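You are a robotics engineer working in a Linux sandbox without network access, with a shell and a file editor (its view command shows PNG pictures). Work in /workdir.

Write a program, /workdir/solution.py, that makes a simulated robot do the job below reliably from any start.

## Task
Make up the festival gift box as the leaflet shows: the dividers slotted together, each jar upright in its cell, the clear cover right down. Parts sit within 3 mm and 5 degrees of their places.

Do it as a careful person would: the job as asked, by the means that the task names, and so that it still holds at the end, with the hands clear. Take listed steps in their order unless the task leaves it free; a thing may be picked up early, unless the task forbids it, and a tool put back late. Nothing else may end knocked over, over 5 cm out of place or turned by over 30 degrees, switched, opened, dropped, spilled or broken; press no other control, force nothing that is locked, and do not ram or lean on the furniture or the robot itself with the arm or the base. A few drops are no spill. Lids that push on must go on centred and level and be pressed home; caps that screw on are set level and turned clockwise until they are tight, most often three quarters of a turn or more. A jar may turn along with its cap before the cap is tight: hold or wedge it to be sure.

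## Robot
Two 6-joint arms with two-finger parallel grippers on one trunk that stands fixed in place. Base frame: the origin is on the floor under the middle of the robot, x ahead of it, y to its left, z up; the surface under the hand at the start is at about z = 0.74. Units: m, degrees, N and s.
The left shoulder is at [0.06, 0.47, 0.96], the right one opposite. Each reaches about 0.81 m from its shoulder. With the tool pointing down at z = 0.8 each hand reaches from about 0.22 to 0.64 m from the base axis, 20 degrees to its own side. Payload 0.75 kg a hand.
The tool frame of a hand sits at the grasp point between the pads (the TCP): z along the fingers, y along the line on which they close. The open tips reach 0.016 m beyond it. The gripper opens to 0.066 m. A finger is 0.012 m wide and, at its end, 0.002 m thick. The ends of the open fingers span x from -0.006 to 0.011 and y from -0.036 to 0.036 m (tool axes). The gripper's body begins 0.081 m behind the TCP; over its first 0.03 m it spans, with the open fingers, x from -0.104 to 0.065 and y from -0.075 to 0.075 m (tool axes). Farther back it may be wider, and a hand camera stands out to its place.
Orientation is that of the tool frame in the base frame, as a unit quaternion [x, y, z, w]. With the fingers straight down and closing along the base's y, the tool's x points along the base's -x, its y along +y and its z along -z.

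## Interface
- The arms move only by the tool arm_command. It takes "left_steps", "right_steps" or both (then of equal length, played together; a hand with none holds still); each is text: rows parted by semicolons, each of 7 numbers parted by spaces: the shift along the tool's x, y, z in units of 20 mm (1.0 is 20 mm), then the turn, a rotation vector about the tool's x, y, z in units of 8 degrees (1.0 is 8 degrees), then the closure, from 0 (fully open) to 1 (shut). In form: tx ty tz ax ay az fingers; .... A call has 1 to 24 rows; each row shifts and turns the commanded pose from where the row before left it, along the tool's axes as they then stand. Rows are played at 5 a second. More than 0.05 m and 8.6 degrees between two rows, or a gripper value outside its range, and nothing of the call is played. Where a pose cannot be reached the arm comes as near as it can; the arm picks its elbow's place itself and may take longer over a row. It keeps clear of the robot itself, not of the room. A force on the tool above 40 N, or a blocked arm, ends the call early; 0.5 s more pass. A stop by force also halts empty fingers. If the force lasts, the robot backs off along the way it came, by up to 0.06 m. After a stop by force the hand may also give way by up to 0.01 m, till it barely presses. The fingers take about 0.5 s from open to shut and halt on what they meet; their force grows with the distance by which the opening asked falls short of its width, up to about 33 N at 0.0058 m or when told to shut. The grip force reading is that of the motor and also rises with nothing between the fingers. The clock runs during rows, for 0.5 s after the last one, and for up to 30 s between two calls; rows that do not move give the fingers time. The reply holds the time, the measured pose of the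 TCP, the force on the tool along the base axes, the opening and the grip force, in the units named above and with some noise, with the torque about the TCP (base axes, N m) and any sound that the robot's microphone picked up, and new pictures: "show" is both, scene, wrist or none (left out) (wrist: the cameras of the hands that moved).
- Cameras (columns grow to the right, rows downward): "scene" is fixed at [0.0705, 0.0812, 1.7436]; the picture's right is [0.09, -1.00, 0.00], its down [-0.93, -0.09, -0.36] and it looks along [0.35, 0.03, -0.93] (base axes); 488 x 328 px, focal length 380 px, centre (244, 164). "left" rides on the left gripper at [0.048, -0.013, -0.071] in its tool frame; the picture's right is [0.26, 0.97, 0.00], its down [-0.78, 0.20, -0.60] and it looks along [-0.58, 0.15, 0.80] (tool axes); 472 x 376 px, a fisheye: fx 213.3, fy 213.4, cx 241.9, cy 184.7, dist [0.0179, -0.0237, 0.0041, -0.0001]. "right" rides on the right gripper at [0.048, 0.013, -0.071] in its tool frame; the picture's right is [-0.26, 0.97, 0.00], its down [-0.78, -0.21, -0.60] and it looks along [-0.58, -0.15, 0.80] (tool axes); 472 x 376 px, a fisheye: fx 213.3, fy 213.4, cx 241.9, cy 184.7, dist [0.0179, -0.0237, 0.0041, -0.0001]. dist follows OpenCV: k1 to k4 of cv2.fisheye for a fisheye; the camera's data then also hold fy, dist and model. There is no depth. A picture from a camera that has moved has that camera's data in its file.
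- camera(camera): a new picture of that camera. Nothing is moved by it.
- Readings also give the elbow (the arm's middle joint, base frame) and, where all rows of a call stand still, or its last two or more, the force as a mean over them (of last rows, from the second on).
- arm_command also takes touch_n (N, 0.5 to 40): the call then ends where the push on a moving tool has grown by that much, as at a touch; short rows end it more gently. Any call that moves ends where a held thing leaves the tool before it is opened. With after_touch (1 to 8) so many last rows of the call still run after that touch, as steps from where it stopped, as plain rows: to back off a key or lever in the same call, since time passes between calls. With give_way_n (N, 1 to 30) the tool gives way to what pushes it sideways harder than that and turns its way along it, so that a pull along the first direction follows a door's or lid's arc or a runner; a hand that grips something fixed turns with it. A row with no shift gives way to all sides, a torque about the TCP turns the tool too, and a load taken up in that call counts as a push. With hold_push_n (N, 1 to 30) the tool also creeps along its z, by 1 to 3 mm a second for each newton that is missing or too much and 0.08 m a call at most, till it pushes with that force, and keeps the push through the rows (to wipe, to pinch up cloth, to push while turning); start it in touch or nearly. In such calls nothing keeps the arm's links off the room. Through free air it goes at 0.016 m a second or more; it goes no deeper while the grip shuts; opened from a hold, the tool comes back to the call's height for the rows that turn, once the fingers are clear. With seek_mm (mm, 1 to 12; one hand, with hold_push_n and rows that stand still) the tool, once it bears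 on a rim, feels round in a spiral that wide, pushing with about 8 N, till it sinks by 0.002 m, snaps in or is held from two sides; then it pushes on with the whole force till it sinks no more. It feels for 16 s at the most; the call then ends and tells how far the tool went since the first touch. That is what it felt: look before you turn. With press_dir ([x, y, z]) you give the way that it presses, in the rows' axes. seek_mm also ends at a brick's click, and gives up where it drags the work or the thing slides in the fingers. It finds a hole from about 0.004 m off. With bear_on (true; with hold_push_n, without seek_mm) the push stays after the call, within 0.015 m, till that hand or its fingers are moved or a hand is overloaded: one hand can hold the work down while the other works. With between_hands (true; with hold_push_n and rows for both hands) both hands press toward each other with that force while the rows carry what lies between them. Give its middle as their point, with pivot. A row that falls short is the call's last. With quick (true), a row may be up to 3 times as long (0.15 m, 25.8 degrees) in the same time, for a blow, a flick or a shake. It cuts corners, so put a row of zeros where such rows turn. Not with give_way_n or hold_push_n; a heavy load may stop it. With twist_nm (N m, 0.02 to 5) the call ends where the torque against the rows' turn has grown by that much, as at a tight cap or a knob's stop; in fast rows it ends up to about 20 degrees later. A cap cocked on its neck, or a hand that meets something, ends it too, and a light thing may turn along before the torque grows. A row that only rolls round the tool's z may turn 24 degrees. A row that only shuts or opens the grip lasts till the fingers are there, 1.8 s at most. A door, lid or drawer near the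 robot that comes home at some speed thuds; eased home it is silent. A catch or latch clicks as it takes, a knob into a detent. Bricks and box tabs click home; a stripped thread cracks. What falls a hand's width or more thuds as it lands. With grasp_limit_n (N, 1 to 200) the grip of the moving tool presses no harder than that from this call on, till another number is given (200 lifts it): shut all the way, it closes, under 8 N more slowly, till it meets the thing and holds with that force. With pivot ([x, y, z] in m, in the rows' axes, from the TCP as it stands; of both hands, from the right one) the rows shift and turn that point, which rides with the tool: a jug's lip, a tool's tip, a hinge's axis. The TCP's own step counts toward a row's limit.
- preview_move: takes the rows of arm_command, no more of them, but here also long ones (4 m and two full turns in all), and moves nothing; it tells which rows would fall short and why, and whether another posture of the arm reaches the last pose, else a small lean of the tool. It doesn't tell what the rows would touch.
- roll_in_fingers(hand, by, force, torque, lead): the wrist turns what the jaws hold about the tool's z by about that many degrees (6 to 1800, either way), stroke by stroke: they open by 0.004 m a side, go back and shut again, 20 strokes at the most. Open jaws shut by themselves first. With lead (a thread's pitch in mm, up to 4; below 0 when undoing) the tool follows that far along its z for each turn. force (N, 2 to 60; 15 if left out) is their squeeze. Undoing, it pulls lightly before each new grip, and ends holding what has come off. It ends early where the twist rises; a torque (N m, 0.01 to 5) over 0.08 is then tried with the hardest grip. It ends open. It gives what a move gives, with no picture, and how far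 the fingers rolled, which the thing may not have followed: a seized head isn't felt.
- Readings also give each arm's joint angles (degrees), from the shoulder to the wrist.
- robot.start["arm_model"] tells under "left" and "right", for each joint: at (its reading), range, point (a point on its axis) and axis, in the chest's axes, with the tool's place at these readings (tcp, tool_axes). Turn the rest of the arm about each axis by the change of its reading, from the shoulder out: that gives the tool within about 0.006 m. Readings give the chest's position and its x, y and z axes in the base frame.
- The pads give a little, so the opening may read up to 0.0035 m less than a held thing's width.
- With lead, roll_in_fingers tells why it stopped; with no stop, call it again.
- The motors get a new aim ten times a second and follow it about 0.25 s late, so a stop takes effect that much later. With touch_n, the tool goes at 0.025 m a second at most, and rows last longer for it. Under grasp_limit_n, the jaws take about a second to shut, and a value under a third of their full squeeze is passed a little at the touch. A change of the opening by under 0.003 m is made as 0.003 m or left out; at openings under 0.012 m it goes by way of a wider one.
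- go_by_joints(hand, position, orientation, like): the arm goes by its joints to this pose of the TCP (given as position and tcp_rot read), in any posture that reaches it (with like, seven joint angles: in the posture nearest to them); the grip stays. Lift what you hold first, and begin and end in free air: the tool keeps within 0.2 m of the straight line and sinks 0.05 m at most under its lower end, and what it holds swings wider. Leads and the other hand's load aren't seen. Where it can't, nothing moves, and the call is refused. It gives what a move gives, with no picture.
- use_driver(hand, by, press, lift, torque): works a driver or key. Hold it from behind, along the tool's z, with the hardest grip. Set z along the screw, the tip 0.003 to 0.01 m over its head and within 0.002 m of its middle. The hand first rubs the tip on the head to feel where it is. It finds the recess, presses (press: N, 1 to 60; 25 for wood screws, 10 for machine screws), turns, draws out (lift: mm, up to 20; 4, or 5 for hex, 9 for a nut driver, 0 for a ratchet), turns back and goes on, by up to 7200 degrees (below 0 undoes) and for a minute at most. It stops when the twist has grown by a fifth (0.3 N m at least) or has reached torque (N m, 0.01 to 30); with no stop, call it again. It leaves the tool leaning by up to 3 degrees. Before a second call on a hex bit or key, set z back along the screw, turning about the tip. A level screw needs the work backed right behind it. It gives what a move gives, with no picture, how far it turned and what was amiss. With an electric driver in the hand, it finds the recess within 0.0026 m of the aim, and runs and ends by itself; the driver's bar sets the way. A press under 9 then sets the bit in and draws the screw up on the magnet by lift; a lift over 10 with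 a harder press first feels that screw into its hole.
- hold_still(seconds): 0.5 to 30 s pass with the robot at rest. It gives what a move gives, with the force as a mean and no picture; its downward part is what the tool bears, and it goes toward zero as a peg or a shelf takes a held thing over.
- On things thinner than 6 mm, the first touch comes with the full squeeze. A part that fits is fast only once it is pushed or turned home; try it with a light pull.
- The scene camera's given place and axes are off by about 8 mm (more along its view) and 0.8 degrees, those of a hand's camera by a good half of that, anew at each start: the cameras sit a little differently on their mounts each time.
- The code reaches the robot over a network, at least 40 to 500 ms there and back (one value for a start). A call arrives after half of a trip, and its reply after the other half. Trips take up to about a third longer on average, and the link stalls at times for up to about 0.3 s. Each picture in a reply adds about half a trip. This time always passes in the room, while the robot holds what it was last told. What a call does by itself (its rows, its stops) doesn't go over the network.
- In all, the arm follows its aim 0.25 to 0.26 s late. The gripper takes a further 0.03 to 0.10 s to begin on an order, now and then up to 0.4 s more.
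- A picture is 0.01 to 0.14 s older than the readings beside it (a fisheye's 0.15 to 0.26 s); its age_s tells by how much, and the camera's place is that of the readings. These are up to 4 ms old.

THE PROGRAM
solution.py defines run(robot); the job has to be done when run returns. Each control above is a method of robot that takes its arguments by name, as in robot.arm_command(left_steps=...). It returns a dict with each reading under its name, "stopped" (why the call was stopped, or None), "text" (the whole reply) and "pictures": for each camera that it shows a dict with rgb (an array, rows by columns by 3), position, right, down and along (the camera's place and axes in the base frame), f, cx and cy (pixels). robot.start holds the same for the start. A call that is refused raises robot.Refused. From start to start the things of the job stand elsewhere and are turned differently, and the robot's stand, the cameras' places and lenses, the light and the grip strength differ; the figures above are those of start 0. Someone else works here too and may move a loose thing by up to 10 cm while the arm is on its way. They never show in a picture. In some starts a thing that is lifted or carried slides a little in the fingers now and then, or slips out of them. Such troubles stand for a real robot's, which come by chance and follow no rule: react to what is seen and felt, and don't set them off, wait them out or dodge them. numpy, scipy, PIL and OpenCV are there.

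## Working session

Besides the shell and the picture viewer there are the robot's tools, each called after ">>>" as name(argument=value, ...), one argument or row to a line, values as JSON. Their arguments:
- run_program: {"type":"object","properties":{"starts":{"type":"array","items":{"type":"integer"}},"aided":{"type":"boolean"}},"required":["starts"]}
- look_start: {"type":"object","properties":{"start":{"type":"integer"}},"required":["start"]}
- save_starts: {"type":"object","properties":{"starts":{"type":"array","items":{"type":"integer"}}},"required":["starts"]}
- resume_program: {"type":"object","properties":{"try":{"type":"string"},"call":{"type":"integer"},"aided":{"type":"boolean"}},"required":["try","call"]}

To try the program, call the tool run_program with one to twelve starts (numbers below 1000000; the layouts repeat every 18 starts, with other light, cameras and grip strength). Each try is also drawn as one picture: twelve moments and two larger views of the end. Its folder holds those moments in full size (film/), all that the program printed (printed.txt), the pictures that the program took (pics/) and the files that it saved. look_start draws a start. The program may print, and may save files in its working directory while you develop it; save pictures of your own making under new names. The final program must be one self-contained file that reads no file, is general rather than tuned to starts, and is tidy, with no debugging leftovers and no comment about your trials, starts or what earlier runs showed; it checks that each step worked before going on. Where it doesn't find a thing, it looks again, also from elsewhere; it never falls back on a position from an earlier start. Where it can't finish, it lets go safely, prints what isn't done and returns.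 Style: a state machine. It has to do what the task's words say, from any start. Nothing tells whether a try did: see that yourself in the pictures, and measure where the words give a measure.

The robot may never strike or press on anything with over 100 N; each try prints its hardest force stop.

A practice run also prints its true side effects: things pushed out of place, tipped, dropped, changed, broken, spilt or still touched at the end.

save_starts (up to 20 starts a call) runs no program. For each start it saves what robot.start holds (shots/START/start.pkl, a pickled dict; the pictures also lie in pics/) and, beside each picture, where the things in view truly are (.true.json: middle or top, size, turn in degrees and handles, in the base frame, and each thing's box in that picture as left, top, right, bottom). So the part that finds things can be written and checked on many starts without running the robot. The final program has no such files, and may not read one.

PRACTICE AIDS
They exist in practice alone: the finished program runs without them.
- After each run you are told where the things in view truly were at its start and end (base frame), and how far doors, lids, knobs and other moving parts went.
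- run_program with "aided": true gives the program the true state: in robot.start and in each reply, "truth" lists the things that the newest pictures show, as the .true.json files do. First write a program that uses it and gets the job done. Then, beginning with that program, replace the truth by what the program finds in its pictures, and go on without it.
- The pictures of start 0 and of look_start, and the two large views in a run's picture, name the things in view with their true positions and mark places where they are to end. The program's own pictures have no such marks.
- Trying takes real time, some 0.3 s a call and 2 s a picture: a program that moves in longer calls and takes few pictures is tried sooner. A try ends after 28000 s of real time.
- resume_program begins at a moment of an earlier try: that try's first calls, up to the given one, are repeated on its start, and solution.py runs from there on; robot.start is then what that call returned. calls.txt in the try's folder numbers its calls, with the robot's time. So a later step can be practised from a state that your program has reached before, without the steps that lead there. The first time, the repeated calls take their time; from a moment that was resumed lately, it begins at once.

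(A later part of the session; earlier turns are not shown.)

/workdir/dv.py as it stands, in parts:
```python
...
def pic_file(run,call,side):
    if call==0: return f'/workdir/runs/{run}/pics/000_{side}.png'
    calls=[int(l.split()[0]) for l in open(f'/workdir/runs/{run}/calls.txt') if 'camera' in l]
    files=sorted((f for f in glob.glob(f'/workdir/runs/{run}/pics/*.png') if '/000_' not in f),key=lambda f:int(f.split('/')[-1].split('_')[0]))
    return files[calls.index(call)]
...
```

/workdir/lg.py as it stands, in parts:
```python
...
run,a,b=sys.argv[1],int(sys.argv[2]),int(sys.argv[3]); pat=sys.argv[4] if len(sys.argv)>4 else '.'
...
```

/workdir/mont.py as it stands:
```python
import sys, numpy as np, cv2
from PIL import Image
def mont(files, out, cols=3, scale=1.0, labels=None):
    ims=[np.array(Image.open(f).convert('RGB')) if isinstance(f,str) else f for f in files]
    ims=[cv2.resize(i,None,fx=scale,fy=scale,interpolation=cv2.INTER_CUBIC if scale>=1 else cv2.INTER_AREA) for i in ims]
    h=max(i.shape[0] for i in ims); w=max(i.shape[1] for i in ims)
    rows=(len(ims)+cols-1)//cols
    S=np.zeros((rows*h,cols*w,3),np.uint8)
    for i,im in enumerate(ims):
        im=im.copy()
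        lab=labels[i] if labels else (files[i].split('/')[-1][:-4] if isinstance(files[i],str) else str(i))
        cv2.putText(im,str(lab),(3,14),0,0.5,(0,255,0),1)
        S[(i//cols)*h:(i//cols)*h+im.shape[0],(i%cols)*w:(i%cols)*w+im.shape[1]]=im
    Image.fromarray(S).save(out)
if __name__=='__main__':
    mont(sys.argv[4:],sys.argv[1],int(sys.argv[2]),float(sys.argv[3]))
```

```bash
cd /workdir && cat src/40_arm.py src/50_scene.py; cat dbg.py test_cdrop.py dv.py
```

```text
# ---------------------------------------------------------------- the arms

OPEN = 66.0
REACH, WRIST = 0.580, 0.2  # m from the shoulder to the wrist at most, and from there to the TCP
MOST_LEAN = 42 * DEG
ROW = np.repeat([20 * MM, 8 * DEG], 3)  # the units of arm_command
JOINTS = [0, 1, 3, 4, 5, 6]  # the readings that belong to moving joints
MASSES = np.array([0.8, 0.9, 0.9])  # kg of upper arm, forearm and hand
DEAD_BAND = np.array([0.17, 1.15, 0.48, 0.14, 0.19, 0.28]) * DEG  # first guess; each arm learns its own


class Trouble(Exception):
    """A step did not work."""

    weight = 1


class Missing(Trouble):
    """A search of the whole table was in vain."""

    weight = 4


class Arm:
    """One arm: its kinematics, its readings, and moves that make up for the joints' friction.

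    `errors` (joint offsets, sag under load, camera mount) turn read poses into true ones; the Scene learns them."""

    ERROR_SIGMAS = np.r_[np.array([1.0, 1.0, 1.0, 2.5, 2.5, 2.5]) * DEG, np.array([0.1, 0.1, 0.3]) * DEG,
                         np.array([4, 4, 7]) * MM, np.full(3, 0.5 * DEG)]

    def __init__(self, robot, side):
        self.robot, self.side = robot, side
        start, model = robot.start, robot.start["arm_model"][side]
        chest = pose(start["chest position"], np.array(start["chest axes"]).T)
        self.zero = np.radians(model["at"])[JOINTS]
        self.limits = np.radians(model["range"])[JOINTS]
        self.points = apply(chest, np.array(model["point"])[JOINTS])
        self.axes = unit(np.array(model["axis"])[JOINTS] @ chest[:3, :3].T)
        self.tip = chest @ pose(model["tcp"], Rotation.from_matrix(np.array(model["tool_axes"]).T).as_matrix())
        self.shoulder = self.points[1]
        self.errors = np.zeros(len(self.ERROR_SIGMAS))
        self.white = None
        view = View(start["pictures"][side])
        self.mount = inv(self.read_pose(start)) @ view.read_pose
        self.take(start)
        self.command, self.opening = self.read_pose(start), OPEN
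        # Per joint: where the dead band of (command - angle) is centred, its half width, and their covariance.
        self.band = np.c_[np.zeros(6), DEAD_BAND]
        self.band_cov = np.array([np.diag([0.4 * DEG, 0.3 * width]) ** 2 for width in DEAD_BAND])

    # ---- kinematics

    def chain(self, q):
        """The tool's pose, its Jacobian and the joints' gravity torques."""
        turn, shift, axes, points = np.eye(3), np.zeros(3), [], []
        for axis, point, angle in zip(self.axes, self.points, q - self.zero):
            axes.append(turn @ axis)
            points.append(turn @ point + shift)
            turn = turn @ rot(axis * angle)
            shift = points[-1] - turn @ point
        tool, axes, points = pose(shift, turn) @ self.tip, np.array(axes), np.array(points)
        centres = (points[[1, 2, 4]] + [points[2], points[4], tool[:3, 3]]) / 2
        levers = centres[None] - points[:, None]
        moments = (axes[:, 1, None] * levers[..., 0] - axes[:, 0, None] * levers[..., 1]) * 9.81 * MASSES
        torques = (moments * (np.arange(6)[:, None] < [2, 4, 6])).sum(1)
        return tool, np.vstack([np.cross(axes, tool[:3, 3] - points).T, axes.T]), torques

    def solve(self, target, q):
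        scale = np.repeat([1, 0.2], 3)
        for _ in range(40):
            tool, jacobian, _ = self.chain(q)
            error = np.r_[target[:3, 3] - tool[:3, 3], rotvec(target[:3, :3] @ tool[:3, :3].T)] * scale
            if np.linalg.norm(error) < 1e-6:
                return q
            jacobian = jacobian * scale[:, None]
            step = np.linalg.solve(jacobian.T @ jacobian + 1e-6 * np.eye(6), jacobian.T @ error)
            q = q + step * min(1, 0.3 / np.abs(step).max())
        raise Trouble(f"the {self.side} arm cannot reach there")

    def bend(self, q, errors):
        """True less read joint angles."""
        bend = errors[:6].copy()
        bend[[1, 2, 4]] += errors[6:9] * self.chain(q)[2][[1, 2, 4]]
        return bend

    def tool(self, q=None, errors=None):
        q, errors = self.q if q is None else q, self.errors if errors is None else errors
        return self.chain(q + self.bend(q, errors))[0]

    def lens(self, errors=None):
        """The camera's pose in the tool's frame."""
        return self.mount @ to_pose((self.errors if errors is None else errors)[9:])

    def joints_for(self, target, q):
        """The readings at which the tool is truly at the target."""
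        true = self.solve(target, q + self.bend(q, self.errors))
        q = true - self.bend(true, self.errors)
        if ((q < self.limits[:, 0]) | (q > self.limits[:, 1])).any():
            raise Trouble(f"the {self.side} arm's joints cannot go there")
        return q

    def stretch(self, target):
        return np.linalg.norm(apply(target, [0, 0, -WRIST]) - self.shoulder)

    def azimuth(self, position):
        return np.arctan2(position[1] - self.shoulder[1], position[0] - self.shoulder[0])

    def lean_for(self, position, heading):
        """The least lean with which the hand reaches the position; beyond MOST_LEAN if none does."""
        leans, offset = np.arange(0, MOST_LEAN, DEG), position - self.shoulder
        ahead = offset[0] * np.cos(heading) + offset[1] * np.sin(heading)
        outward = np.cos(leans) * offset[2] - np.sin(leans) * ahead
        stretches = np.sqrt(offset @ offset + WRIST ** 2 + 2 * WRIST * outward)
        if stretches.min() > REACH:
            return MOST_LEAN + (stretches.min() - REACH) / WRIST
        return leans[np.argmax(stretches <= REACH)]

    def facing(self, place, period=np.pi):
        """The place, turned by a multiple of the period so that its x points away from the shoulder."""
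        off = yaw_of(place) - self.azimuth(place[:3, 3])
        return place @ flat(0, 0, 0, wrap(off, period) - off)

    # ---- readings

    def read_pose(self, reply):
        return pose(reply[self.side + "_position"], Rotation.from_quat(reply[self.side + "_tcp_rot"]).as_matrix())

    def take(self, reply):
        self.q = self.solve(self.read_pose(reply), np.radians(reply[self.side + "_joint angles"])[JOINTS])
        self.width = reply[self.side + "_gripper_width"] / MM
        self.support = reply[self.side + "_ft_force"][2]
        self.stopped = reply.get("stopped") or next((key for key in reply if "out of reach" in key), None)

    def view(self, reply=None):
        """A new picture from the hand's camera, or the one in the reply."""
        reply = reply or self.robot.camera(camera=self.side)
        view = View(reply["pictures"][self.side], self.white)
        view.arm, view.q, view.opening = self, self.solve(view.read_pose @ inv(self.mount), self.q), self.width
        self.white = view.white
        return view

    # ---- moves

    def slack(self, q, direction):
        """What the command must lead the joints by to move them in these directions (-1 to 1)."""
        extra = np.array([0, 0.16 * DEG * (self.chain(q)[2][1] - 8), 0, 0, 0, 0])
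        return self.band[:, 0] - extra + direction * np.maximum(self.band[:, 1] + extra, 0)

    def learn(self, direction, shortfall):
        """A Kalman step for each joint's dead band."""
        for j in np.nonzero(np.abs(direction) > 0.99)[0]:
            h = np.array([1.0, direction[j]])
            gain = self.band_cov[j] @ h / (h @ self.band_cov[j] @ h + (0.12 * DEG) ** 2)
            self.band[j] += gain * np.clip(shortfall[j], -2 * DEG, 2 * DEG)
            self.band_cov[j] -= np.outer(gain, h @ self.band_cov[j])

    def steps(self, rows):
        text = "; ".join(" ".join(f"{value:.5f}" for value in (*row, 1 - self.opening / OPEN)) for row in rows)
        return {self.side + "_steps": text}

    def play(self, commands, **options):
        """Sends joint commands as rows."""
        rows, command = [], self.command
        for q in commands:
            aim, parts = self.chain(q)[0], 2
            while parts > 1:
                row = to_six(inv(command) @ aim) / ROW
                parts = 1 + int(max(np.linalg.norm(row[:3]) / 2.4, np.linalg.norm(row[3:])))
                rows.append(row / parts)
                command = command @ to_pose(row / parts * ROW)
        for first in range(0, len(rows), 24):
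            part = np.round(rows[first:first + 24], 5)
            reply = self.robot.arm_command(**self.steps(part), **options)
            self.take(reply)
            for row in part:
                self.command = self.command @ to_pose(row * ROW)
            if self.stopped:
                self.command = self.read_pose(reply)
                self.band_cov[:, 0, 0] += DEAD_BAND ** 2
                raise Trouble(f"the {self.side} arm was stopped: {self.stopped}")

    def path(self, targets, step=30.0):
        """Joint readings on straight lines through true poses, at most `step` mm apart, and the ways they move."""
        path, directions, start = [self.q], [], self.tool()
        for target in targets:
            shift, turn = target[:3, 3] - start[:3, 3], rotvec(start[:3, :3].T @ target[:3, :3])
            count = int(np.ceil(1.5 * max(np.linalg.norm(shift) / (step * MM),
                                          np.linalg.norm(turn) / (min(step / 4, 6.5) * DEG), 0.1)))
            shares = np.linspace(0, 1, count + 1)
            shares = shares * shares * (3 - 2 * shares)
            for share, part in zip(shares[1:], np.diff(shares)):
                path.append(self.joints_for(pose(start[:3, 3] + shift * share, start[:3, :3] @ rot(turn * share)),
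                                            path[-1]))
                directions.append(np.clip((path[-1] - path[-2]) / part / (0.07 * DEG), -1, 1))
            start = target
        return np.array(path), directions

    def has_way(self, targets):
        """Whether the arm gets through these poses, and a little lower, with its wrist bent and clear of the robot."""
        try:
            path = self.path(targets + [raised(targets[-1], -12)])[0]
        except Trouble:
            return False
        if np.abs(path[:, 4]).min() < 15 * DEG:
            return False
        aims = [self.command] + [self.chain(q + self.slack(q, 0))[0] for q in path[::-4][::-1]]
        rows = [to_six(inv(a) @ b) / ROW for a, b in zip(aims, aims[1:])]
        return "fall short" not in self.robot.preview_move(**self.steps(rows))["text"]

    def move(self, *targets, step=30.0, free=True):
        """Straight through true poses. In free air the arm learns its friction."""
        path, directions = self.path(targets, step)
        commands = [q + self.slack(q, direction) for q, direction in zip(path, [0.8 * directions[0]] + directions)]
        self.band_cov[:, 0, 0] += (0.03 * DEG) ** 2 + (0.008 * np.abs(np.diff(path, axis=0)).sum()) ** 2 / 4
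        self.band_cov[:, 1, 1] += (0.02 * DEAD_BAND) ** 2
        self.play(commands + [commands[-1]] * 2 + [path[-1] + self.slack(path[-1], 0)])
        blocked = free and self.support > 11 and self.tool()[2, 3] > targets[-1][2, 3] + 2 * MM
        if blocked or self.miss(targets[-1]) > 25:
            self.grip(self.opening)
            raise Trouble(f"the {self.side} arm falls short")
        if free:
            self.learn(directions[-1], path[-1] - self.q)

    def miss(self, target):
        """How far (mm) the tool, or what lies within a hand's width of it, is off the target; height counts less."""
        tool = self.tool()
        shift, turn = tool[:3, 3] - target[:3, 3], rotvec(tool[:3, :3] @ target[:3, :3].T)
        return np.linalg.norm(np.r_[shift * [1, 1, 0.3], 0.06 * turn]) / MM

    def reach(self, *targets, within=1.0, step=30.0, free=True):
        self.move(*targets, step=step, free=free)
        for _ in range(4 if free else 2):
            if self.miss(targets[-1]) < within:
                break
            self.move(targets[-1], step=10, free=free)

    def within_reach(self, target):
        """The pose, drawn towards the shoulder if the arm is too short for it."""
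        inward = unit((self.shoulder - target[:3, 3]) * [1, 1, 0])
        return pose(inward * max(0, self.stretch(target) - REACH - 12 * MM)) @ target

    def rise(self, height, free=True):
        self.move(self.within_reach(raised(self.tool(), height)), step=14, free=free)

    def unwind(self):
        """Rolls the hand back if it is near the end of its range."""
        if abs(self.q[5]) > 100 * DEG:
            self.move(*(self.tool(self.q * [1, 1, 1, 1, 1, share]) for share in (0.6, 0.2)))

    def grip(self, opening, **options):
        self.opening = opening
        self.play([self.q + self.slack(self.q, 0)] * 4, **options)


# ---------------------------------------------------------------- what is known of the scene

def camera_of(view, errors=None):
    return view.arm.tool(view.q, errors) @ view.arm.lens(errors)


def reaches_for(view, guess, covariance, size):
    """Shrinking search widths (pixels) for a model of that size (mm) with that uncertainty."""
    sigmas = np.sqrt(np.diag(covariance))
    doubt = (sigmas[:3].max() + 0.5 * size * MM * sigmas[3:].max()) * view.focal[0] / np.linalg.norm(guess[:3, 3])
    return [reach for reach in (30, 24, 18, 12, 8, 5) if reach < 2.5 * doubt] + [4, 3, 2, 2]


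class Scene:
    """One Kalman filter for the errors of both arms and the level poses of the landmarks."""

    SLOP = spread(0.6, 0.6, 0.6, 0.2, 0.2, 0.2)

    def __init__(self, arms, landmarks):
        count = len(Arm.ERROR_SIGMAS)
        self.slots = {arm: np.arange(count) + k * count for k, arm in enumerate(arms)}
        self.slots.update({name: np.arange(3) + len(arms) * count + 3 * k for k, name in enumerate(landmarks)})
        self.state = np.zeros(len(arms) * count + 3 * len(landmarks))
        self.cov = np.diag(np.r_[np.tile(Arm.ERROR_SIGMAS, len(arms)), np.ones(3 * len(landmarks))] ** 2)
        self.found = set()

    def where(self, name, state=None):
        x, y, yaw = (self.state if state is None else state)[self.slots[name]]
        return flat(x, y, TABLE_Z, yaw)

    def put(self, name, place, doubt=15.0):
        """Starts a landmark anew, within about that many mm."""
        slot = self.slots[name]
        self.state[slot] = place[0, 3], place[1, 3], yaw_of(place)
        self.cov[slot], self.cov[:, slot] = 0, 0
        self.found.add(name)
        self.loosen(name, doubt)

    def loosen(self, name, doubt):
        """The landmark may have been nudged by about that many mm."""
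        slot = self.slots[name]
        self.cov[slot, slot] += (doubt * MM * np.array([1, 1, 5])) ** 2

    def slopes(self, predict, slots, state):
        back, out = inv(predict(state)), np.zeros((6, len(state)))
        for k in slots:
            out[:, k] = to_six(back @ predict(state + 1e-6 * (np.arange(len(state)) == k))) / 1e-6
        return out

    def absorb(self, arm, predict, slots, fit):
        """The Kalman step for a fit of which predict(state) is the expected pose."""
        noise = np.linalg.inv(fit.info + 1e-3 * np.eye(6)) + self.SLOP
        state = self.state
        for _ in range(2):
            h = self.slopes(predict, slots, state)
            gain = self.cov @ h.T @ np.linalg.inv(h @ self.cov @ h.T + noise)
            state = self.state + gain @ (to_six(inv(predict(state)) @ fit.pose) + h @ (state - self.state))
        self.state, self.cov = state, self.cov - gain @ h @ self.cov
        self.cov = (self.cov + self.cov.T) / 2
        self.cov[self.slots[arm], self.slots[arm]] += (0.015 * Arm.ERROR_SIGMAS) ** 2 * (np.arange(15) < 6)
        for each in self.slots:
            if isinstance(each, Arm):
                each.errors = self.state[self.slots[each]]

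    def fit(self, view, model, predict, slots, size, tries):
        """Fits the model where it is predicted."""
        h = self.slopes(predict, slots, self.state)
        guess, covariance = predict(self.state), h @ self.cov @ h.T + 4 * self.SLOP
        reaches = reaches_for(view, guess, covariance, size)
        fit = best_fit(view, model, guess, covariance, reaches, tries if len(reaches) > 5 else 1)
        note("measure", view, fit)
        return fit

    def measure_fingers(self, view):
        """Learns the camera's mount from where the fingers show."""
        slot = self.slots[view.arm]

        def predict(state):
            return inv(view.arm.lens(state[slot]))

        fit = self.fit(view, Fingers(view.opening), predict, slot[9:], 30, 3)
        if fit.share > 0.6:
            self.absorb(view.arm, predict, slot[9:], fit)

    def sight(self, view, name, model, finder, least):
        """The landmark's pose in the camera's frame, or None. It is searched for if it fits badly where it was."""
        slots = np.r_[self.slots[view.arm], self.slots[name]]

        def predict(state):
            return inv(camera_of(view, state[self.slots[view.arm]])) @ self.where(name, state)

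        def sound(fit, share):
            return fit is not None and fit.share > share and fit.support > 50 and fit.surprise < 40

        fit = self.fit(view, model, predict, slots, 100, 4) if name in self.found else None
        before = self.where(name) if fit else None
        for place in [] if sound(fit, 0.55) else [finder(view, camera_of(view), before), before]:
            if place is None or (place is before and sound(fit, least)):
                continue
            kept = self.state.copy(), self.cov.copy(), set(self.found)
            self.put(name, place, 5 if place is before else 15)
            other = self.fit(view, model, predict, slots, 100, 4)
            if sound(other, least + 0.1) and (not sound(fit, least) or other.support > 1.2 * fit.support):
                fit = other
            else:
                self.state, self.cov, self.found = kept
        if not sound(fit, least):
            return None
        self.absorb(view.arm, predict, slots, fit)
        return fit.pose


import pickle, time, traceback
np.set_printoptions(suppress=True, precision=2, linewidth=200)
LOG = open('log.txt', 'w'); REC = []; CALLS = [0, 0.0]; LAST = {}
def xyy(t): return np.r_[t[:3,3]/MM,yaw_of(t)/DEG].round(1)
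def note(kind, *a):
    if kind == 'sees':
        for f in a[1] if len(a[1]) < 6 else sorted(a[1], key=lambda f: -f.support)[:2]: note('see', a[0], f)
        return
    if kind == 'matches': a[0].matches = a[1]; a[0].errors = a[1].residuals(a[2], a[0].pose); return
    if len(a) == 2 and isinstance(a[0], View):
        v, f = a
        REC.append(dict(kind=kind, call=v.call, side=v.arm.side, meta=v.meta, white=v.white, q=v.q, errors=v.arm.errors.copy(), camera=camera_of(v), lens=v.arm.lens(),
                        opening=v.opening, pose=f.pose, guess=f.pose @ inv(to_pose(f.six)), share=f.share, info=f.info, points=f.matches.points, errs=f.errors, model=f.model, truth=v.truth))
        a = ('%s %s sh %.2f sup %.0f sur %.1f' % (v.arm.side[0], f.model, f.share, f.support, f.surprise), f.six / np.repeat([MM, DEG], 3), xyy(camera_of(v) @ f.pose))
        if kind == 'see' and f.model.startswith('Lid') and np.linalg.norm(f.pose[:3, 3]) > 0.16: return
    print(CALLS[0], '%.0f' % CALLS[1], kind, *[round(x, 2) if isinstance(x, float) else x for x in a], file=LOG, flush=True)
class Spy:
    def __init__(s, robot): s.r = robot; s.start = robot.start; s.Refused = robot.Refused; LAST['d'] = robot.start
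    def __getattr__(s, name):
        def call(**kw):
            d = getattr(s.r, name)(**kw); CALLS[0] += 1; CALLS[1] = d.get('t', CALLS[1]); LAST['d'] = d
            if 'left_position' in d: LAST['r'] = d
            if d.get('stopped'): note('STOP', d['stopped'], d['text'][:300].replace('\n', ' | '))
            elif any('out of reach' in k for k in d): note('SHORT', [x for x in d['text'].split('\n') if 'out of reach' in x])
            elif name == 'arm_command' and not d['text'].startswith('t:'): note('TEXT', d['text'].split('\nt:')[0][:300])
            return d
        return call
_view, _move, _run, _fit = Arm.view, Arm.move, run, Fit.__init__
def fit_init(s, view, model, *a, **k):
    _fit(s, view, model, *a, **k); model = model.model if isinstance(model, Screened) else model; s.model = type(model).__name__ + (':' + model.paints[0] if isinstance(model, Solid) else ':' + getattr(model, 'paint', ''))
def view(s, reply=None):
    v = _view(s, reply); d = reply or LAST['d']; v.call = 0 if reply else CALLS[0]; v.truth = d.get('truth')
    v.meta = {k: x for k, x in d['pictures'][s.side].items() if k != 'rgb'}
    return v
def move(s, *t, **k):
    a = s.tool(); want = s.joints_for(t[-1], s.q) if np.linalg.norm(t[-1][:3,3]-a[:3,3]) < 0.1 else None; _move(s, *t, **k); b = s.tool(); MOVES[-1].update(want=want, free=k.get('free', True))
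    note('move', s.side[0], '' if k.get('free', True) else 'C', '%.0f' % (np.linalg.norm(t[-1][:3,3]-a[:3,3])/MM), xyy(b)[:3], 'err', (b[:3,3]-t[-1][:3,3])/MM, rotvec(b[:3,:3]@t[-1][:3,:3].T)/DEG, 'F', LAST['r'][s.side+'_ft_force'])
MOVES = []; _play = Arm.play
def play(s, commands, **k):
    m = dict(side=s.side, call=CALLS[0] + 1, q0=s.q.copy(), commands=np.array(commands), band=s.band.copy(), opening=s.opening, width=s.width); MOVES.append(m)
    try: _play(s, commands, **k)
    finally: m.update(q1=s.q.copy(), F=LAST['r'][s.side + '_ft_force'], M=LAST['r'][s.side + '_moment'], t=CALLS[1], stopped=s.stopped, cmd=s.command.copy())
Arm.view, Arm.move, Fit.__init__, Arm.play = view, move, fit_init, play
def run(robot):
    t0 = time.time()
    try:
        _run(Spy(robot))
    except Exception:
        note('CRASH', traceback.format_exc()); print(traceback.format_exc()[-600:])
    print('real %.0f cpu %.0f' % (time.time() - t0, time.process_time()))
    pickle.dump(REC, open('rec.pkl', 'wb')); pickle.dump(MOVES, open('moves.pkl', 'wb'))
DONE = []
_seatc = Job.seat_cover
def seat_cover(s):
    if len(DONE) < 2 and s.load.setbacks == 0:
        load = s.load; arm = load.arm
        rng = np.random.RandomState(int(abs(s.start['left_ft_force'][0] * 1000 + s.box[0, 3] * 1e5)) + len(DONE))
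        share = rng.uniform(0.1, 1.0); DONE.append(share)
        a, b = arm.tool(), s.goal(pose())
        t = pose(a[:3, 3] + share * (b[:3, 3] - a[:3, 3]), a[:3, :3] @ rot(share * rotvec(a[:3, :3].T @ b[:3, :3])))
        t[2, 3] = TRAVEL_Z + 25 * MM
        s.travel(arm, arm.within_reach(t))
        arm.grip(60); arm.robot.hold_still(seconds=1.5); v = arm.view()
        note('TESTDROP', round(share, 2), xyy(s.box), [(t['centre'], t['yaw'], t['tilt']) for t in v.truth if 'cover' in t['name']])
        raise Trouble('test drop')
    return _seatc(s)
Job.seat_cover = seat_cover
from lib import *
import pickle,json,time,glob
from PIL import Image
from mont import mont
np.set_printoptions(suppress=True,precision=2,linewidth=170)
def big(v,sc=2): return cv2.resize(v.rgb.astype(np.uint8),None,fx=sc,fy=sc,interpolation=cv2.INTER_CUBIC)
def dots(im,px,col,sc=2,r=1):
    for q in (px+0.5)*sc-0.5:
        if np.abs(q).max()<1e4: cv2.circle(im,(int(round(q[0]*16)),int(round(q[1]*16))),int(r*12),col,-1,cv2.LINE_AA,4)
    return im
def show(v,fits,sc=2):
    im=big(v,sc)
    for f in fits if isinstance(fits,(list,tuple)) else [fits]:
        px=v.pixels(apply(f.pose,f.matches.points)); g=np.abs(f.errors)<0.8
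        dots(im,px[g],(0,255,0),sc); dots(im,px[~g],(0,128,255),sc)
    return im
def truth(start,name):
    T={}
    for c in ['scene','left','right']:
        for t in json.load(open(f'/workdir/shots/{start%18}/pics/000_{c}.true.json'))['things']:
            if name in t['name']: T[tuple(t['centre'])]=t
    return [T[k] for k in sorted(T)]
class Fake:
    def __init__(s,start): s.start=start
def load(st): return pickle.load(open(f'/workdir/shots/{st}/start.pkl','rb'))
import lib
NOTES=[]
lib.note=lambda *a: NOTES.append(a)
U6=np.repeat([MM,DEG],3)
def xyy(t): return np.r_[t[:3,3]/MM,yaw_of(t)/DEG].round(1)
def tpose(st,name,k=0):
    t=truth(st,name)[k]; return flat(*t['centre'][:2],0.74,t['yaw']*DEG)
def rec(run): return pickle.load(open(f'/workdir/runs/{run}/rec.pkl','rb'))
def pic_file(run,call,side):
    if call==0: return f'/workdir/runs/{run}/pics/000_{side}.png'
    calls=[int(l.split()[0]) for l in open(f'/workdir/runs/{run}/calls.txt') if 'camera' in l]
    files=sorted((f for f in glob.glob(f'/workdir/runs/{run}/pics/*.png') if '/000_' not in f),key=lambda f:int(f.split('/')[-1].split('_')[0]))
    return files[calls.index(call)]
def view_of(run,r):
    p=dict(r['meta']); p['rgb']=np.array(Image.open(pic_file(run,r['call'],r['side'])).convert('RGB')); return View(p,r['white'])
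def show_rec(run,rs,sc=2):
    v=view_of(run,rs[0]); im=big(v,sc)
    for r in rs:
        px=v.pixels(apply(r['pose'],r['points'])); g=np.abs(r['errs'])<0.8
        dots(im,px[g],(0,255,0) if r['kind']!='held' else (0,255,255),sc); dots(im,px[~g],(0,64,255),sc)
    return im
```

```bash
cd /workdir && ls runs | grep 042; for r in $(ls runs | grep '^042'); do echo "== $r"; grep -E "TESTDROP|TROUBLE|DROPPED" runs/$r/log.txt | cut -c1-220 | head -16; done; cat lg.py pv.py so.py
```

```text
040_start2042
041_start2042
042_start1004
042_start2001
042_start2002
042_start2005
042_start2009
042_start2015
042_start2016
042_start2029
042_start2031
042_start2037
== 042_start1004
296 483 TROUBLE a thing is not where it was
443 734 TESTDROP 0.67 [335.7  33.2 740.   -0.3] [([0.397, -0.074, 0.806], 93.0, 8)]
443 734 TROUBLE test drop
447 739 DROPPED
467 784 TROUBLE the left arm falls short
479 808 TROUBLE the left arm falls short
491 831 TROUBLE the left arm falls short
503 853 TROUBLE the left arm falls short
517 878 TROUBLE the left arm falls short
532 911 TROUBLE the right arm falls short
546 948 TROUBLE the right arm falls short
560 984 TROUBLE the right arm falls short
576 1024 TROUBLE the right arm falls short
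== 042_start2001
446 716 TROUBLE the right arm was stopped: stopped in row 8 (right hand): the held thing left the tool; the commanded pose is now the measured one
450 721 DROPPED
474 777 TESTDROP 0.84 [357.3  41.4 740.    7.7] [([0.355, 0.011, 0.806], -81.0, 19)]
474 777 TROUBLE test drop
478 782 DROPPED
512 876 TROUBLE a thing is not where it was
549 967 TROUBLE a thing is not where it was
586 1059 TROUBLE a thing is not where it was
613 1129 TROUBLE a thing is not where it was
646 1211 TROUBLE a thing is not where it was
671 1270 TROUBLE a thing is not where it was
693 1319 TROUBLE a thing is not where it was
727 1408 TROUBLE a thing is not where it was
== 042_start2002
452 764 TESTDROP 0.54 [347.6  20.3 740.   -0.3] [([0.398, -0.088, 0.814], -90.0, 13)]
452 764 TROUBLE test drop
456 770 DROPPED
470 811 TROUBLE the right arm falls short
486 847 TROUBLE the left arm falls short
504 880 TROUBLE a thing is not where it was
519 916 TROUBLE a jar does not stand in its cell
533 940 TROUBLE a thing is not where it was
548 966 TROUBLE a thing is not where it was
560 990 TROUBLE the left arm falls short
578 1026 TROUBLE a thing is not where it was
585 1043 TROUBLE the right arm was stopped: stopped in row 4 (right hand): the force on the tool passed its limit at 63 N (the readings are from after the stop); the commanded pose is now the measured one
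592 1059 TROUBLE the right arm was stopped: stopped in row 4 (right hand): the force on the tool passed its limit at 56 N (the readings are from after the stop); the commanded pose is now the measured one
606 1084 TROUBLE a thing is not where it was
613 1099 TROUBLE the right arm was stopped: stopped in row 4 (right hand): the force on the tool passed its limit at 54 N (the readings are from after the stop); the commanded pose is now the measured one
627 1125 TROUBLE a thing is not where it was
== 042_start2005
313 630 TROUBLE the left arm was stopped: stopped in row 14 (left hand): the held thing left the tool; the commanded pose is now the measured one
317 636 DROPPED
486 990 TESTDROP 0.14 [338.   33.8 740.    7. ] [([0.461, -0.229, 0.794], 92.0, 3)]
486 990 TROUBLE test drop
490 997 DROPPED
512 1057 TESTDROP 0.73 [338.   34.1 740.    7. ] [([0.354, -0.027, 0.81], 99.0, 9)]
512 1057 TROUBLE test drop
516 1064 DROPPED
534 1115 TROUBLE the left arm falls short
548 1152 TROUBLE the right arm falls short
563 1195 TROUBLE the right arm falls short
578 1238 TROUBLE the right arm falls short
593 1281 TROUBLE the right arm falls short
608 1324 TROUBLE the right arm falls short
621 1360 TROUBLE the left arm falls short
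633 1387 TROUBLE the left arm falls short
== 042_start2009
464 952 TROUBLE the right arm was stopped: stopped in row 12 (right hand): the held thing left the tool; the commanded pose is now the measured one
468 958 DROPPED
490 1021 TESTDROP 0.94 [394.4  39.3 740.    6. ] [([0.403, 0.028, 0.811], 5.0, 12)]
490 1021 TROUBLE test drop
494 1028 DROPPED
507 1070 TROUBLE the left arm falls short
519 1100 TROUBLE the left arm falls short
531 1128 TROUBLE the left arm falls short
543 1156 TROUBLE the left arm falls short
555 1184 TROUBLE the left arm falls short
567 1213 TROUBLE the left arm falls short
579 1242 TROUBLE the left arm falls short
591 1269 TROUBLE the left arm falls short
== 042_start2015
39 90 TROUBLE the left arm was stopped: stopped in row 6 (left hand): the held thing left the tool; the commanded pose is now the measured one
43 96 DROPPED
148 293 TROUBLE the divider does not enter its groove
273 486 TROUBLE the divider does not enter its groove
594 1039 TESTDROP 0.25 [411.5  86.1 740.   -4.8] [([0.518, -0.113, 0.794], -91.0, 3)]
594 1039 TROUBLE test drop
598 1045 DROPPED
622 1104 TESTDROP 0.35 [411.7  86.6 740.   -4.8] [([0.49, -0.032, 0.813], -88.0, 13)]
622 1104 TROUBLE test drop
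626 1110 DROPPED
639 1145 TROUBLE the left arm falls short
650 1166 TROUBLE the left arm was stopped: stopped in row 5 (left hand): the force on the tool passed its limit at 44 N (the readings are from after the stop); the commanded pose is now the measured one
661 1187 TROUBLE the left arm was stopped: stopped in row 5 (left hand): the force on the tool passed its limit at 46 N (the readings are from after the stop); the commanded pose is now the measured one
672 1208 TROUBLE the left arm was stopped: stopped in row 5 (left hand): the force on the tool passed its limit at 47 N (the readings are from after the stop); the commanded pose is now the measured one
685 1233 TROUBLE the left arm falls short
703 1266 TROUBLE a thing is not where it was
== 042_start2016
40 97 TROUBLE the right arm was stopped: stopped in row 9 (right hand): the held thing left the tool; the commanded pose is now the measured one
44 105 DROPPED
55 136 TROUBLE a divider has fallen flat
108 230 TROUBLE a thing is not where it was
114 244 TROUBLE a thing is not where it was
132 296 TROUBLE a divider has fallen flat
143 332 TROUBLE a divider has fallen flat
== 042_start2029
484 771 TESTDROP 0.88 [359.   37.5 740.   -0.3] [([0.386, -0.012, 0.825], -97.0, 17)]
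484 771 TROUBLE test drop
488 777 DROPPED
511 829 TESTDROP 0.82 [359.   38.1 740.   -0.2] [([0.367, 0.026, 0.812], -91.0, 13)]
511 829 TROUBLE test drop
515 835 DROPPED
== 042_start2031
530 957 TESTDROP 0.38 [413.7  34.5 740.    8.6] [([0.491, -0.129, 0.805], -88.0, 8)]
530 957 TROUBLE test drop
534 963 DROPPED
556 1018 TESTDROP 0.18 [413.3  34.7 740.    8.5] [([0.475, -0.076, 0.814], -97.0, 12)]
556 1018 TROUBLE test drop
560 1024 DROPPED
== 042_start2037
458 867 TROUBLE the right arm was stopped: stopped in row 7 (right hand): the held thing left the tool; the commanded pose is now the measured one
462 873 DROPPED
484 932 TESTDROP 0.9 [353.2  34.6 740.    6.7] [([0.367, 0.009, 0.817], -83.0, 19)]
484 932 TROUBLE test drop
488 938 DROPPED
508 1003 TROUBLE the right arm was stopped: stopped in row 6 (right hand): the force on the tool passed its limit at 42 N (the readings are from after the stop); the commanded pose is now the measured one
520 1034 TROUBLE the left arm was stopped: stopped in row 4 (left hand): the force on the tool passed its limit at 56 N (the readings are from after the stop); the commanded pose is now the measured one
531 1059 TROUBLE the left arm was stopped: stopped in row 4 (left hand): the force on the tool passed its limit at 55 N (the readings are from after the stop); the commanded pose is now the measured one
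543 1087 TROUBLE the left arm falls short
555 1114 TROUBLE the left arm falls short
567 1141 TROUBLE the left arm falls short
579 1168 TROUBLE the left arm falls short
591 1194 TROUBLE the left arm falls short
import sys,re
# lg.py run from to [pattern]
run,a,b=sys.argv[1],int(sys.argv[2]),int(sys.argv[3]); pat=sys.argv[4] if len(sys.argv)>4 else '.'
for l in open(f'/workdir/runs/{run}/log.txt'):
    w=l.split()
    if w and w[0].isdigit() and a<=int(w[0])<=b and re.search(pat,l): print(re.sub(r'\[ +','[',re.sub(' +',' ',l.rstrip())).replace(' ]',']')[:135])
import sys
from dv import *
run,cols,sc=sys.argv[1],int(sys.argv[2]),float(sys.argv[3])
mont([np.array(Image.open(pic_file(run,int(c),'left')).convert('RGB')) for c in sys.argv[4:]],'v/a.png',cols,sc)
import glob,re,collections,sys
tot=collections.Counter()
for f in sorted(glob.glob(f'runs/{sys.argv[1]}*/log.txt')):
    r=f.split('/')[1]; st=None; n=collections.Counter(); grip=0; show=None
    for l in open(f):
        w=l.split()
        if len(w)>3 and w[2]=='grip': grip=float(w[1])
        if len(w)>3 and w[2]=='state':
            if st and st.startswith('fetch_') and w[3].startswith(('seat_','carry_')): n[st[6:]]+=1
            st=w[3]
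        if len(w)>3 and w[2]=='STOP' and 'left the tool' in l: print(r,w[0],st,dict(n),' '.join(w[5:7]),'after',float(w[1])-grip)
        if len(w)>3 and w[2]=='TESTDROP': print('   ',r,' '.join(w)[:150])
    tot+=n; tot['runs']+=1
print(tot)
```

```bash
cd /workdir && cat > c2.py <<'E'
from dv import *
import re
ims=[]
for run in sorted(glob.glob('runs/042*')):
    r=run.split('/')[1]
    drops=[int(l.split()[0]) for l in open(run+'/log.txt') if 'TESTDROP' in l]
    if not drops: continue
    calls=[int(l.split()[0]) for l in open(run+'/calls.txt') if 'camera' in l]
    c=[x for x in calls if x>drops[-1]][:3]
    print(r,drops,c)
    ims+= [np.array(Image.open(pic_file(r,k,'left')).convert('RGB')) for k in c[:2]]
mont(ims[:12],'v/a.png',4,0.85)
E
python3 c2.py; python3 lg.py 042_start2001 474 550 'see|state|TROUBLE|move' | head -70
```

```text
042_start1004 [443] [447, 449, 451]
042_start2001 [474] [478, 480, 482]
042_start2002 [452] [456, 458, 460]
042_start2005 [486, 512] [516, 518, 520]
042_start2009 [490] [494, 496, 498]
042_start2015 [594, 622] [626, 628, 630]
042_start2029 [484, 511] [515, 517, 519]
042_start2031 [530, 556] [560, 562, 564]
042_start2037 [484] [488, 490, 492]
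474 777 TROUBLE test drop
474 777 state recover
476 780 move r C 5 [386.1 10.8 903.1] err [0.6 0.3 1.73] [0.16 -0.3 0.02] F [0.9, 1.3, -1.0]
477 782 move r 40 [378.1 -25.1 921.9] err [0.86 -0.02 2.86] [0.19 -0.35 0.06] F [2.7, 3.6, 0.4]
478 782 see r Cover: sh 0.32 sup 60 sur 0.3 [-0.26 1.99 -3.46 0.59 -0.01 0.74] [364.5 4.4 746.5 6.7]
478 782 see r Cover: sh 0.32 sup 55 sur 4.2 [5.11 2.68 -8.97 -0.45 -4.65 -0.51] [367.3 -6.8 776. 5.5]
479 786 move r 25 [400.5 -21.1 920.7] err [-1.6 0.92 1.68] [0.2 0.14 0.06] F [-1.3, -2.3, -0.8]
480 786 see r Cover: sh 0.31 sup 61 sur 2.9 [1.67 1.32 4.67 4.64 0.21 -1.17] [361.4 6.6 754.7 7.8]
480 786 see r Cover: sh 0.30 sup 54 sur 1.4 [-0.13 2.62 -8.41 0.36 0.21 -1.6] [367. -7.4 776.6 7.4]
481 793 move r 45 [357.5 -10.4 918.6] err [1.21 1.02 -0.37] [-0.03 -0.1 -0.01] F [2.9, 6.2, 1.2]
482 793 see r Cover: sh 0.39 sup 79 sur 16.1 [1.8 11.38 -0.91 10.77 0.75 4.2] [371.2 9. 749.1 7.2]
482 793 see r Cover: sh 0.24 sup 42 sur 0.4 [1.74 2.7 -0.77 0.98 0.4 1.33] [361.5 -2.1 784.2 7.3]
482 793 state pull_box
482 793 state next_part
482 793 state inspect
483 800 move r 359 [266.7 -351.5 974.9] err [-3.3 1.08 -5.13] [0.3 0.8 -0.38] F [-0.1, 1.3, -3.0]
484 804 move l 309 [352.6 60.5 921.8] err [2. 0.69 6.63] [-0. -0.34 -0.04] F [0.6, -0.4, 0.2]
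486 809 move l 19 [368.6 56.2 914.] err [-0.91 -0.36 -1.18] [-0.07 -0.11 0.01] F [-2.4, 2.9, -2.9]
487 809 state next_part
487 809 state fetch_cover
488 814 move l 319 [270.3 350.5 978.3] err [0.26 -1.95 -1.72] [-0.15 0.28 0.03] F [3.1, -2.4, 0.1]
489 818 move r 206 [412.6 -211.5 945.1] err [0.7 -1.1 7.31] [0.21 -0.51 0.03] F [0.5, 0.7, 0.0]
490 818 see r Cover: sh 0.41 sup 38 sur 0.5 [2.2 -1.66 -0.28 0.71 -1.66 -0.11] [364.9 11.1 749.7 5.9]
490 818 see r Cover: sh 0.30 sup 23 sur 1.3 [-1.12 7.05 0.82 -1.75 0.32 1.58] [360.6 -23.1 785.8 7.6]
491 822 move l 142 [405.8 358.1 942.9] err [-0.32 1.26 4.48] [-0.39 -0.41 0.16] F [-1.7, 0.0, -1.3]
493 827 move l 240 [421.4 118. 936.7] err [0.45 -0.8 -1.72] [0.26 0.06 -0.23] F [5.3, -5.2, 0.7]
494 827 see l Cover: sh 0.37 sup 57 sur 7.2 [0.28 -3.48 -12.69 6.29 0.21 1.13] [358.1 -23.4 737.3 7.1]
494 827 see l Cover: sh 0.28 sup 37 sur 2.7 [-0.75 6.59 7.36 -2.84 1.07 -1.72] [360.7 16.4 792.4 7.3]
495 832 move l 282 [269.1 353.9 976.] err [-0.91 1.49 -4.03] [0.17 0.08 -0.17] F [1.8, -0.2, -2.0]
496 834 move r 74 [421.1 -137.9 938.1] err [1.28 0.15 0.31] [-0.15 -0.33 0.15] F [-0.9, -0.7, -0.9]
497 834 see r Cover: sh 0.42 sup 62 sur 8.1 [-2.69 -13.97 -1.8 3.99 -0.91 6.93] [364.8 3.5 748.2 6.9]
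497 834 see r Cover: sh 0.32 sup 37 sur 3.8 [-4.2 -0.09 -4.49 0.03 -0.39 7.14] [365.8 -15.1 780.5 7.1]
498 838 move r 173 [409.8 -309.7 934.4] err [0.6 0.45 -3.39] [0.39 0.36 0.11] F [5.7, 2.1, 0.2]
499 838 see r Cover: sh 0.34 sup 27 sur 0.2 [-0.23 1.63 0.65 -0.92 0.29 0.28] [369.7 -63.4 750.6 3.3]
500 843 move r 96 [435.8 -217.3 940.6] err [-1. 0.45 2.77] [0.01 -0.33 -0.12] F [-1.4, -0.3, -1.5]
501 843 see r Cover: sh 0.44 sup 37 sur 2.1 [-5.87 2.91 0.49 -0.26 -1.9 -4.02] [366.4 27.3 750.5 2.]
501 843 see r Cover: sh 0.30 sup 29 sur 2.5 [-12. 1.25 -2.01 0.49 -0.53 1.43] [365.4 -27.5 783. 7.4]
502 847 move l 135 [397.3 331.7 942.4] err [0.41 -0.89 4.07] [-0.27 -0.09 0.49] F [-2.5, 1.0, -1.5]
504 852 move r 218 [269.6 -351.9 977.1] err [-0.4 0.67 -2.89] [-0.12 0.62 0.05] F [3.5, 2.7, -0.1]
505 856 move l 231 [401.8 100.1 938.7] err [-0.36 -0.75 0.33] [0.25 0. -0.1] F [-2.4, 2.6, -1.5]
506 856 see l Cover: sh 0.41 sup 60 sur 0.9 [0.24 2.07 -0.6 2.6 0.61 0.61] [365. -10.4 749.4 6.6]
506 856 see l Cover: sh 0.40 sup 49 sur 0.2 [-0.8 1.68 2.15 -0.55 0.44 0.91] [361.5 9.1 787.2 6.9]
507 861 move l 288 [269.7 353.1 977.4] err [-0.28 0.66 -2.64] [-0.01 -0.23 0.08] F [1.7, -1.5, -0.5]
508 865 move r 276 [447. -144. 942.5] err [1.71 -1.22 4.74] [-0.05 -0.62 0.05] F [5.2, 5.4, 2.0]
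509 865 see r Cover: sh 0.48 sup 58 sur 8.9 [-2.01 7.51 -1.19 -0.24 -5.64 -8.36] [369. 16.9 748.8 3.6]
509 865 see r Cover: sh 0.31 sup 39 sur 0.8 [-6.33 0.36 0.94 -0.46 0.2 -1.55] [373.7 -23.1 785.9 7.4]
510 870 move r 276 [268.7 -352.4 976.] err [-1.3 0.18 -4.] [0.1 0.37 -0.3] F [-1.0, 0.2, -3.1]
511 876 move l 364 [361.6 10.1 895.5] err [0.88 -0.14 0.8] [0.5 0. -0.05] F [1.8, -1.0, -0.4]
512 876 see l Cover: sh 0.17 sup 30 sur 3.3 [6.66 0.82 -4.22 -0.92 0.95 2.11] [370.6 10.4 744.7 -84.2]
512 876 TROUBLE a thing is not where it was
512 876 state recover
514 879 move l C 5 [361.7 10.6 903.1] err [0.25 0.43 2.48] [-0.44 -0.21 0.09] F [0.8, -2.7, 1.4]
515 881 move l 40 [353.9 47.3 922.3] err [-0.16 1.19 2.75] [-0.59 -0.4 0.26] F [0.7, -1.2, -0.5]
516 881 see l Cover: sh 0.34 sup 72 sur 5.1 [-5. 6.03 0.88 5.32 2.89 -0.46] [366.9 -7. 750.9 5.7]
516 881 see l Cover: sh 0.24 sup 47 sur 0.6 [0.82 2.07 -1.12 1.99 0.38 1.22] [363.1 9.6 783.9 7.2]
516 881 state pull_box
516 881 state next_part
516 881 state inspect
517 885 move l 15 [351.1 59.4 914.2] err [0.02 -0.43 -0.96] [-0.15 0.01 -0.27] F [3.6, -4.6, 0.2]
519 890 move l 19 [370.4 56.9 915.6] err [0.39 0.3 0.36] [0.43 0.07 -0.27] F [3.1, -2.7, 0.1]
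520 890 state next_part
520 890 state fetch_cover
521 895 move l 319 [270.1 351. 976.1] err [0.14 -1.45 -3.86] [-0.23 0.41 0.2] F [3.7, -2.8, 1.3]
522 899 move r 205 [413.3 -210.1 942.] err [0.9 0.64 4.22] [0.06 -0.35 0.29] F [0.0, 0.5, -0.6]
523 899 see r Cover: sh 0.43 sup 38 sur 0.6 [1.75 1.77 1.6 -0.13 -0.76 -2.48] [364. 7. 751.6 6.5]
523 899 see r Cover: sh 0.20 sup 16 sur 0.7 [-1.17 5.18 -1.21 -1. -0.28 1.44] [363.3 -32.5 783.8 7.4]
524 903 move l 141 [404.4 357.3 941.9] err [-1.73 0.48 3.52] [-0.56 -0.52 0.24] F [-2.7, 1.2, -0.6]
526 907 move r 206 [269.3 -353.3 978.2] err [-0.74 -0.7 -1.81] [-0.04 0.04 -0.04] F [1.2, 1.1, -2.1]
527 911 move l 239 [420.8 117.8 939.3] err [-0.22 -1.01 0.9] [0.56 -0.21 -0.08] F [4.8, -5.1, 1.7]
528 911 see l Cover: sh 0.36 sup 54 sur 7.3 [2.3 -3.92 -10.15 6.53 -2.22 -0.71] [362.9 -21. 739.9 8.2]Exception ignored on flushing sys.stdout:
BrokenPipeError: [Errno 32] Broken pipe
```

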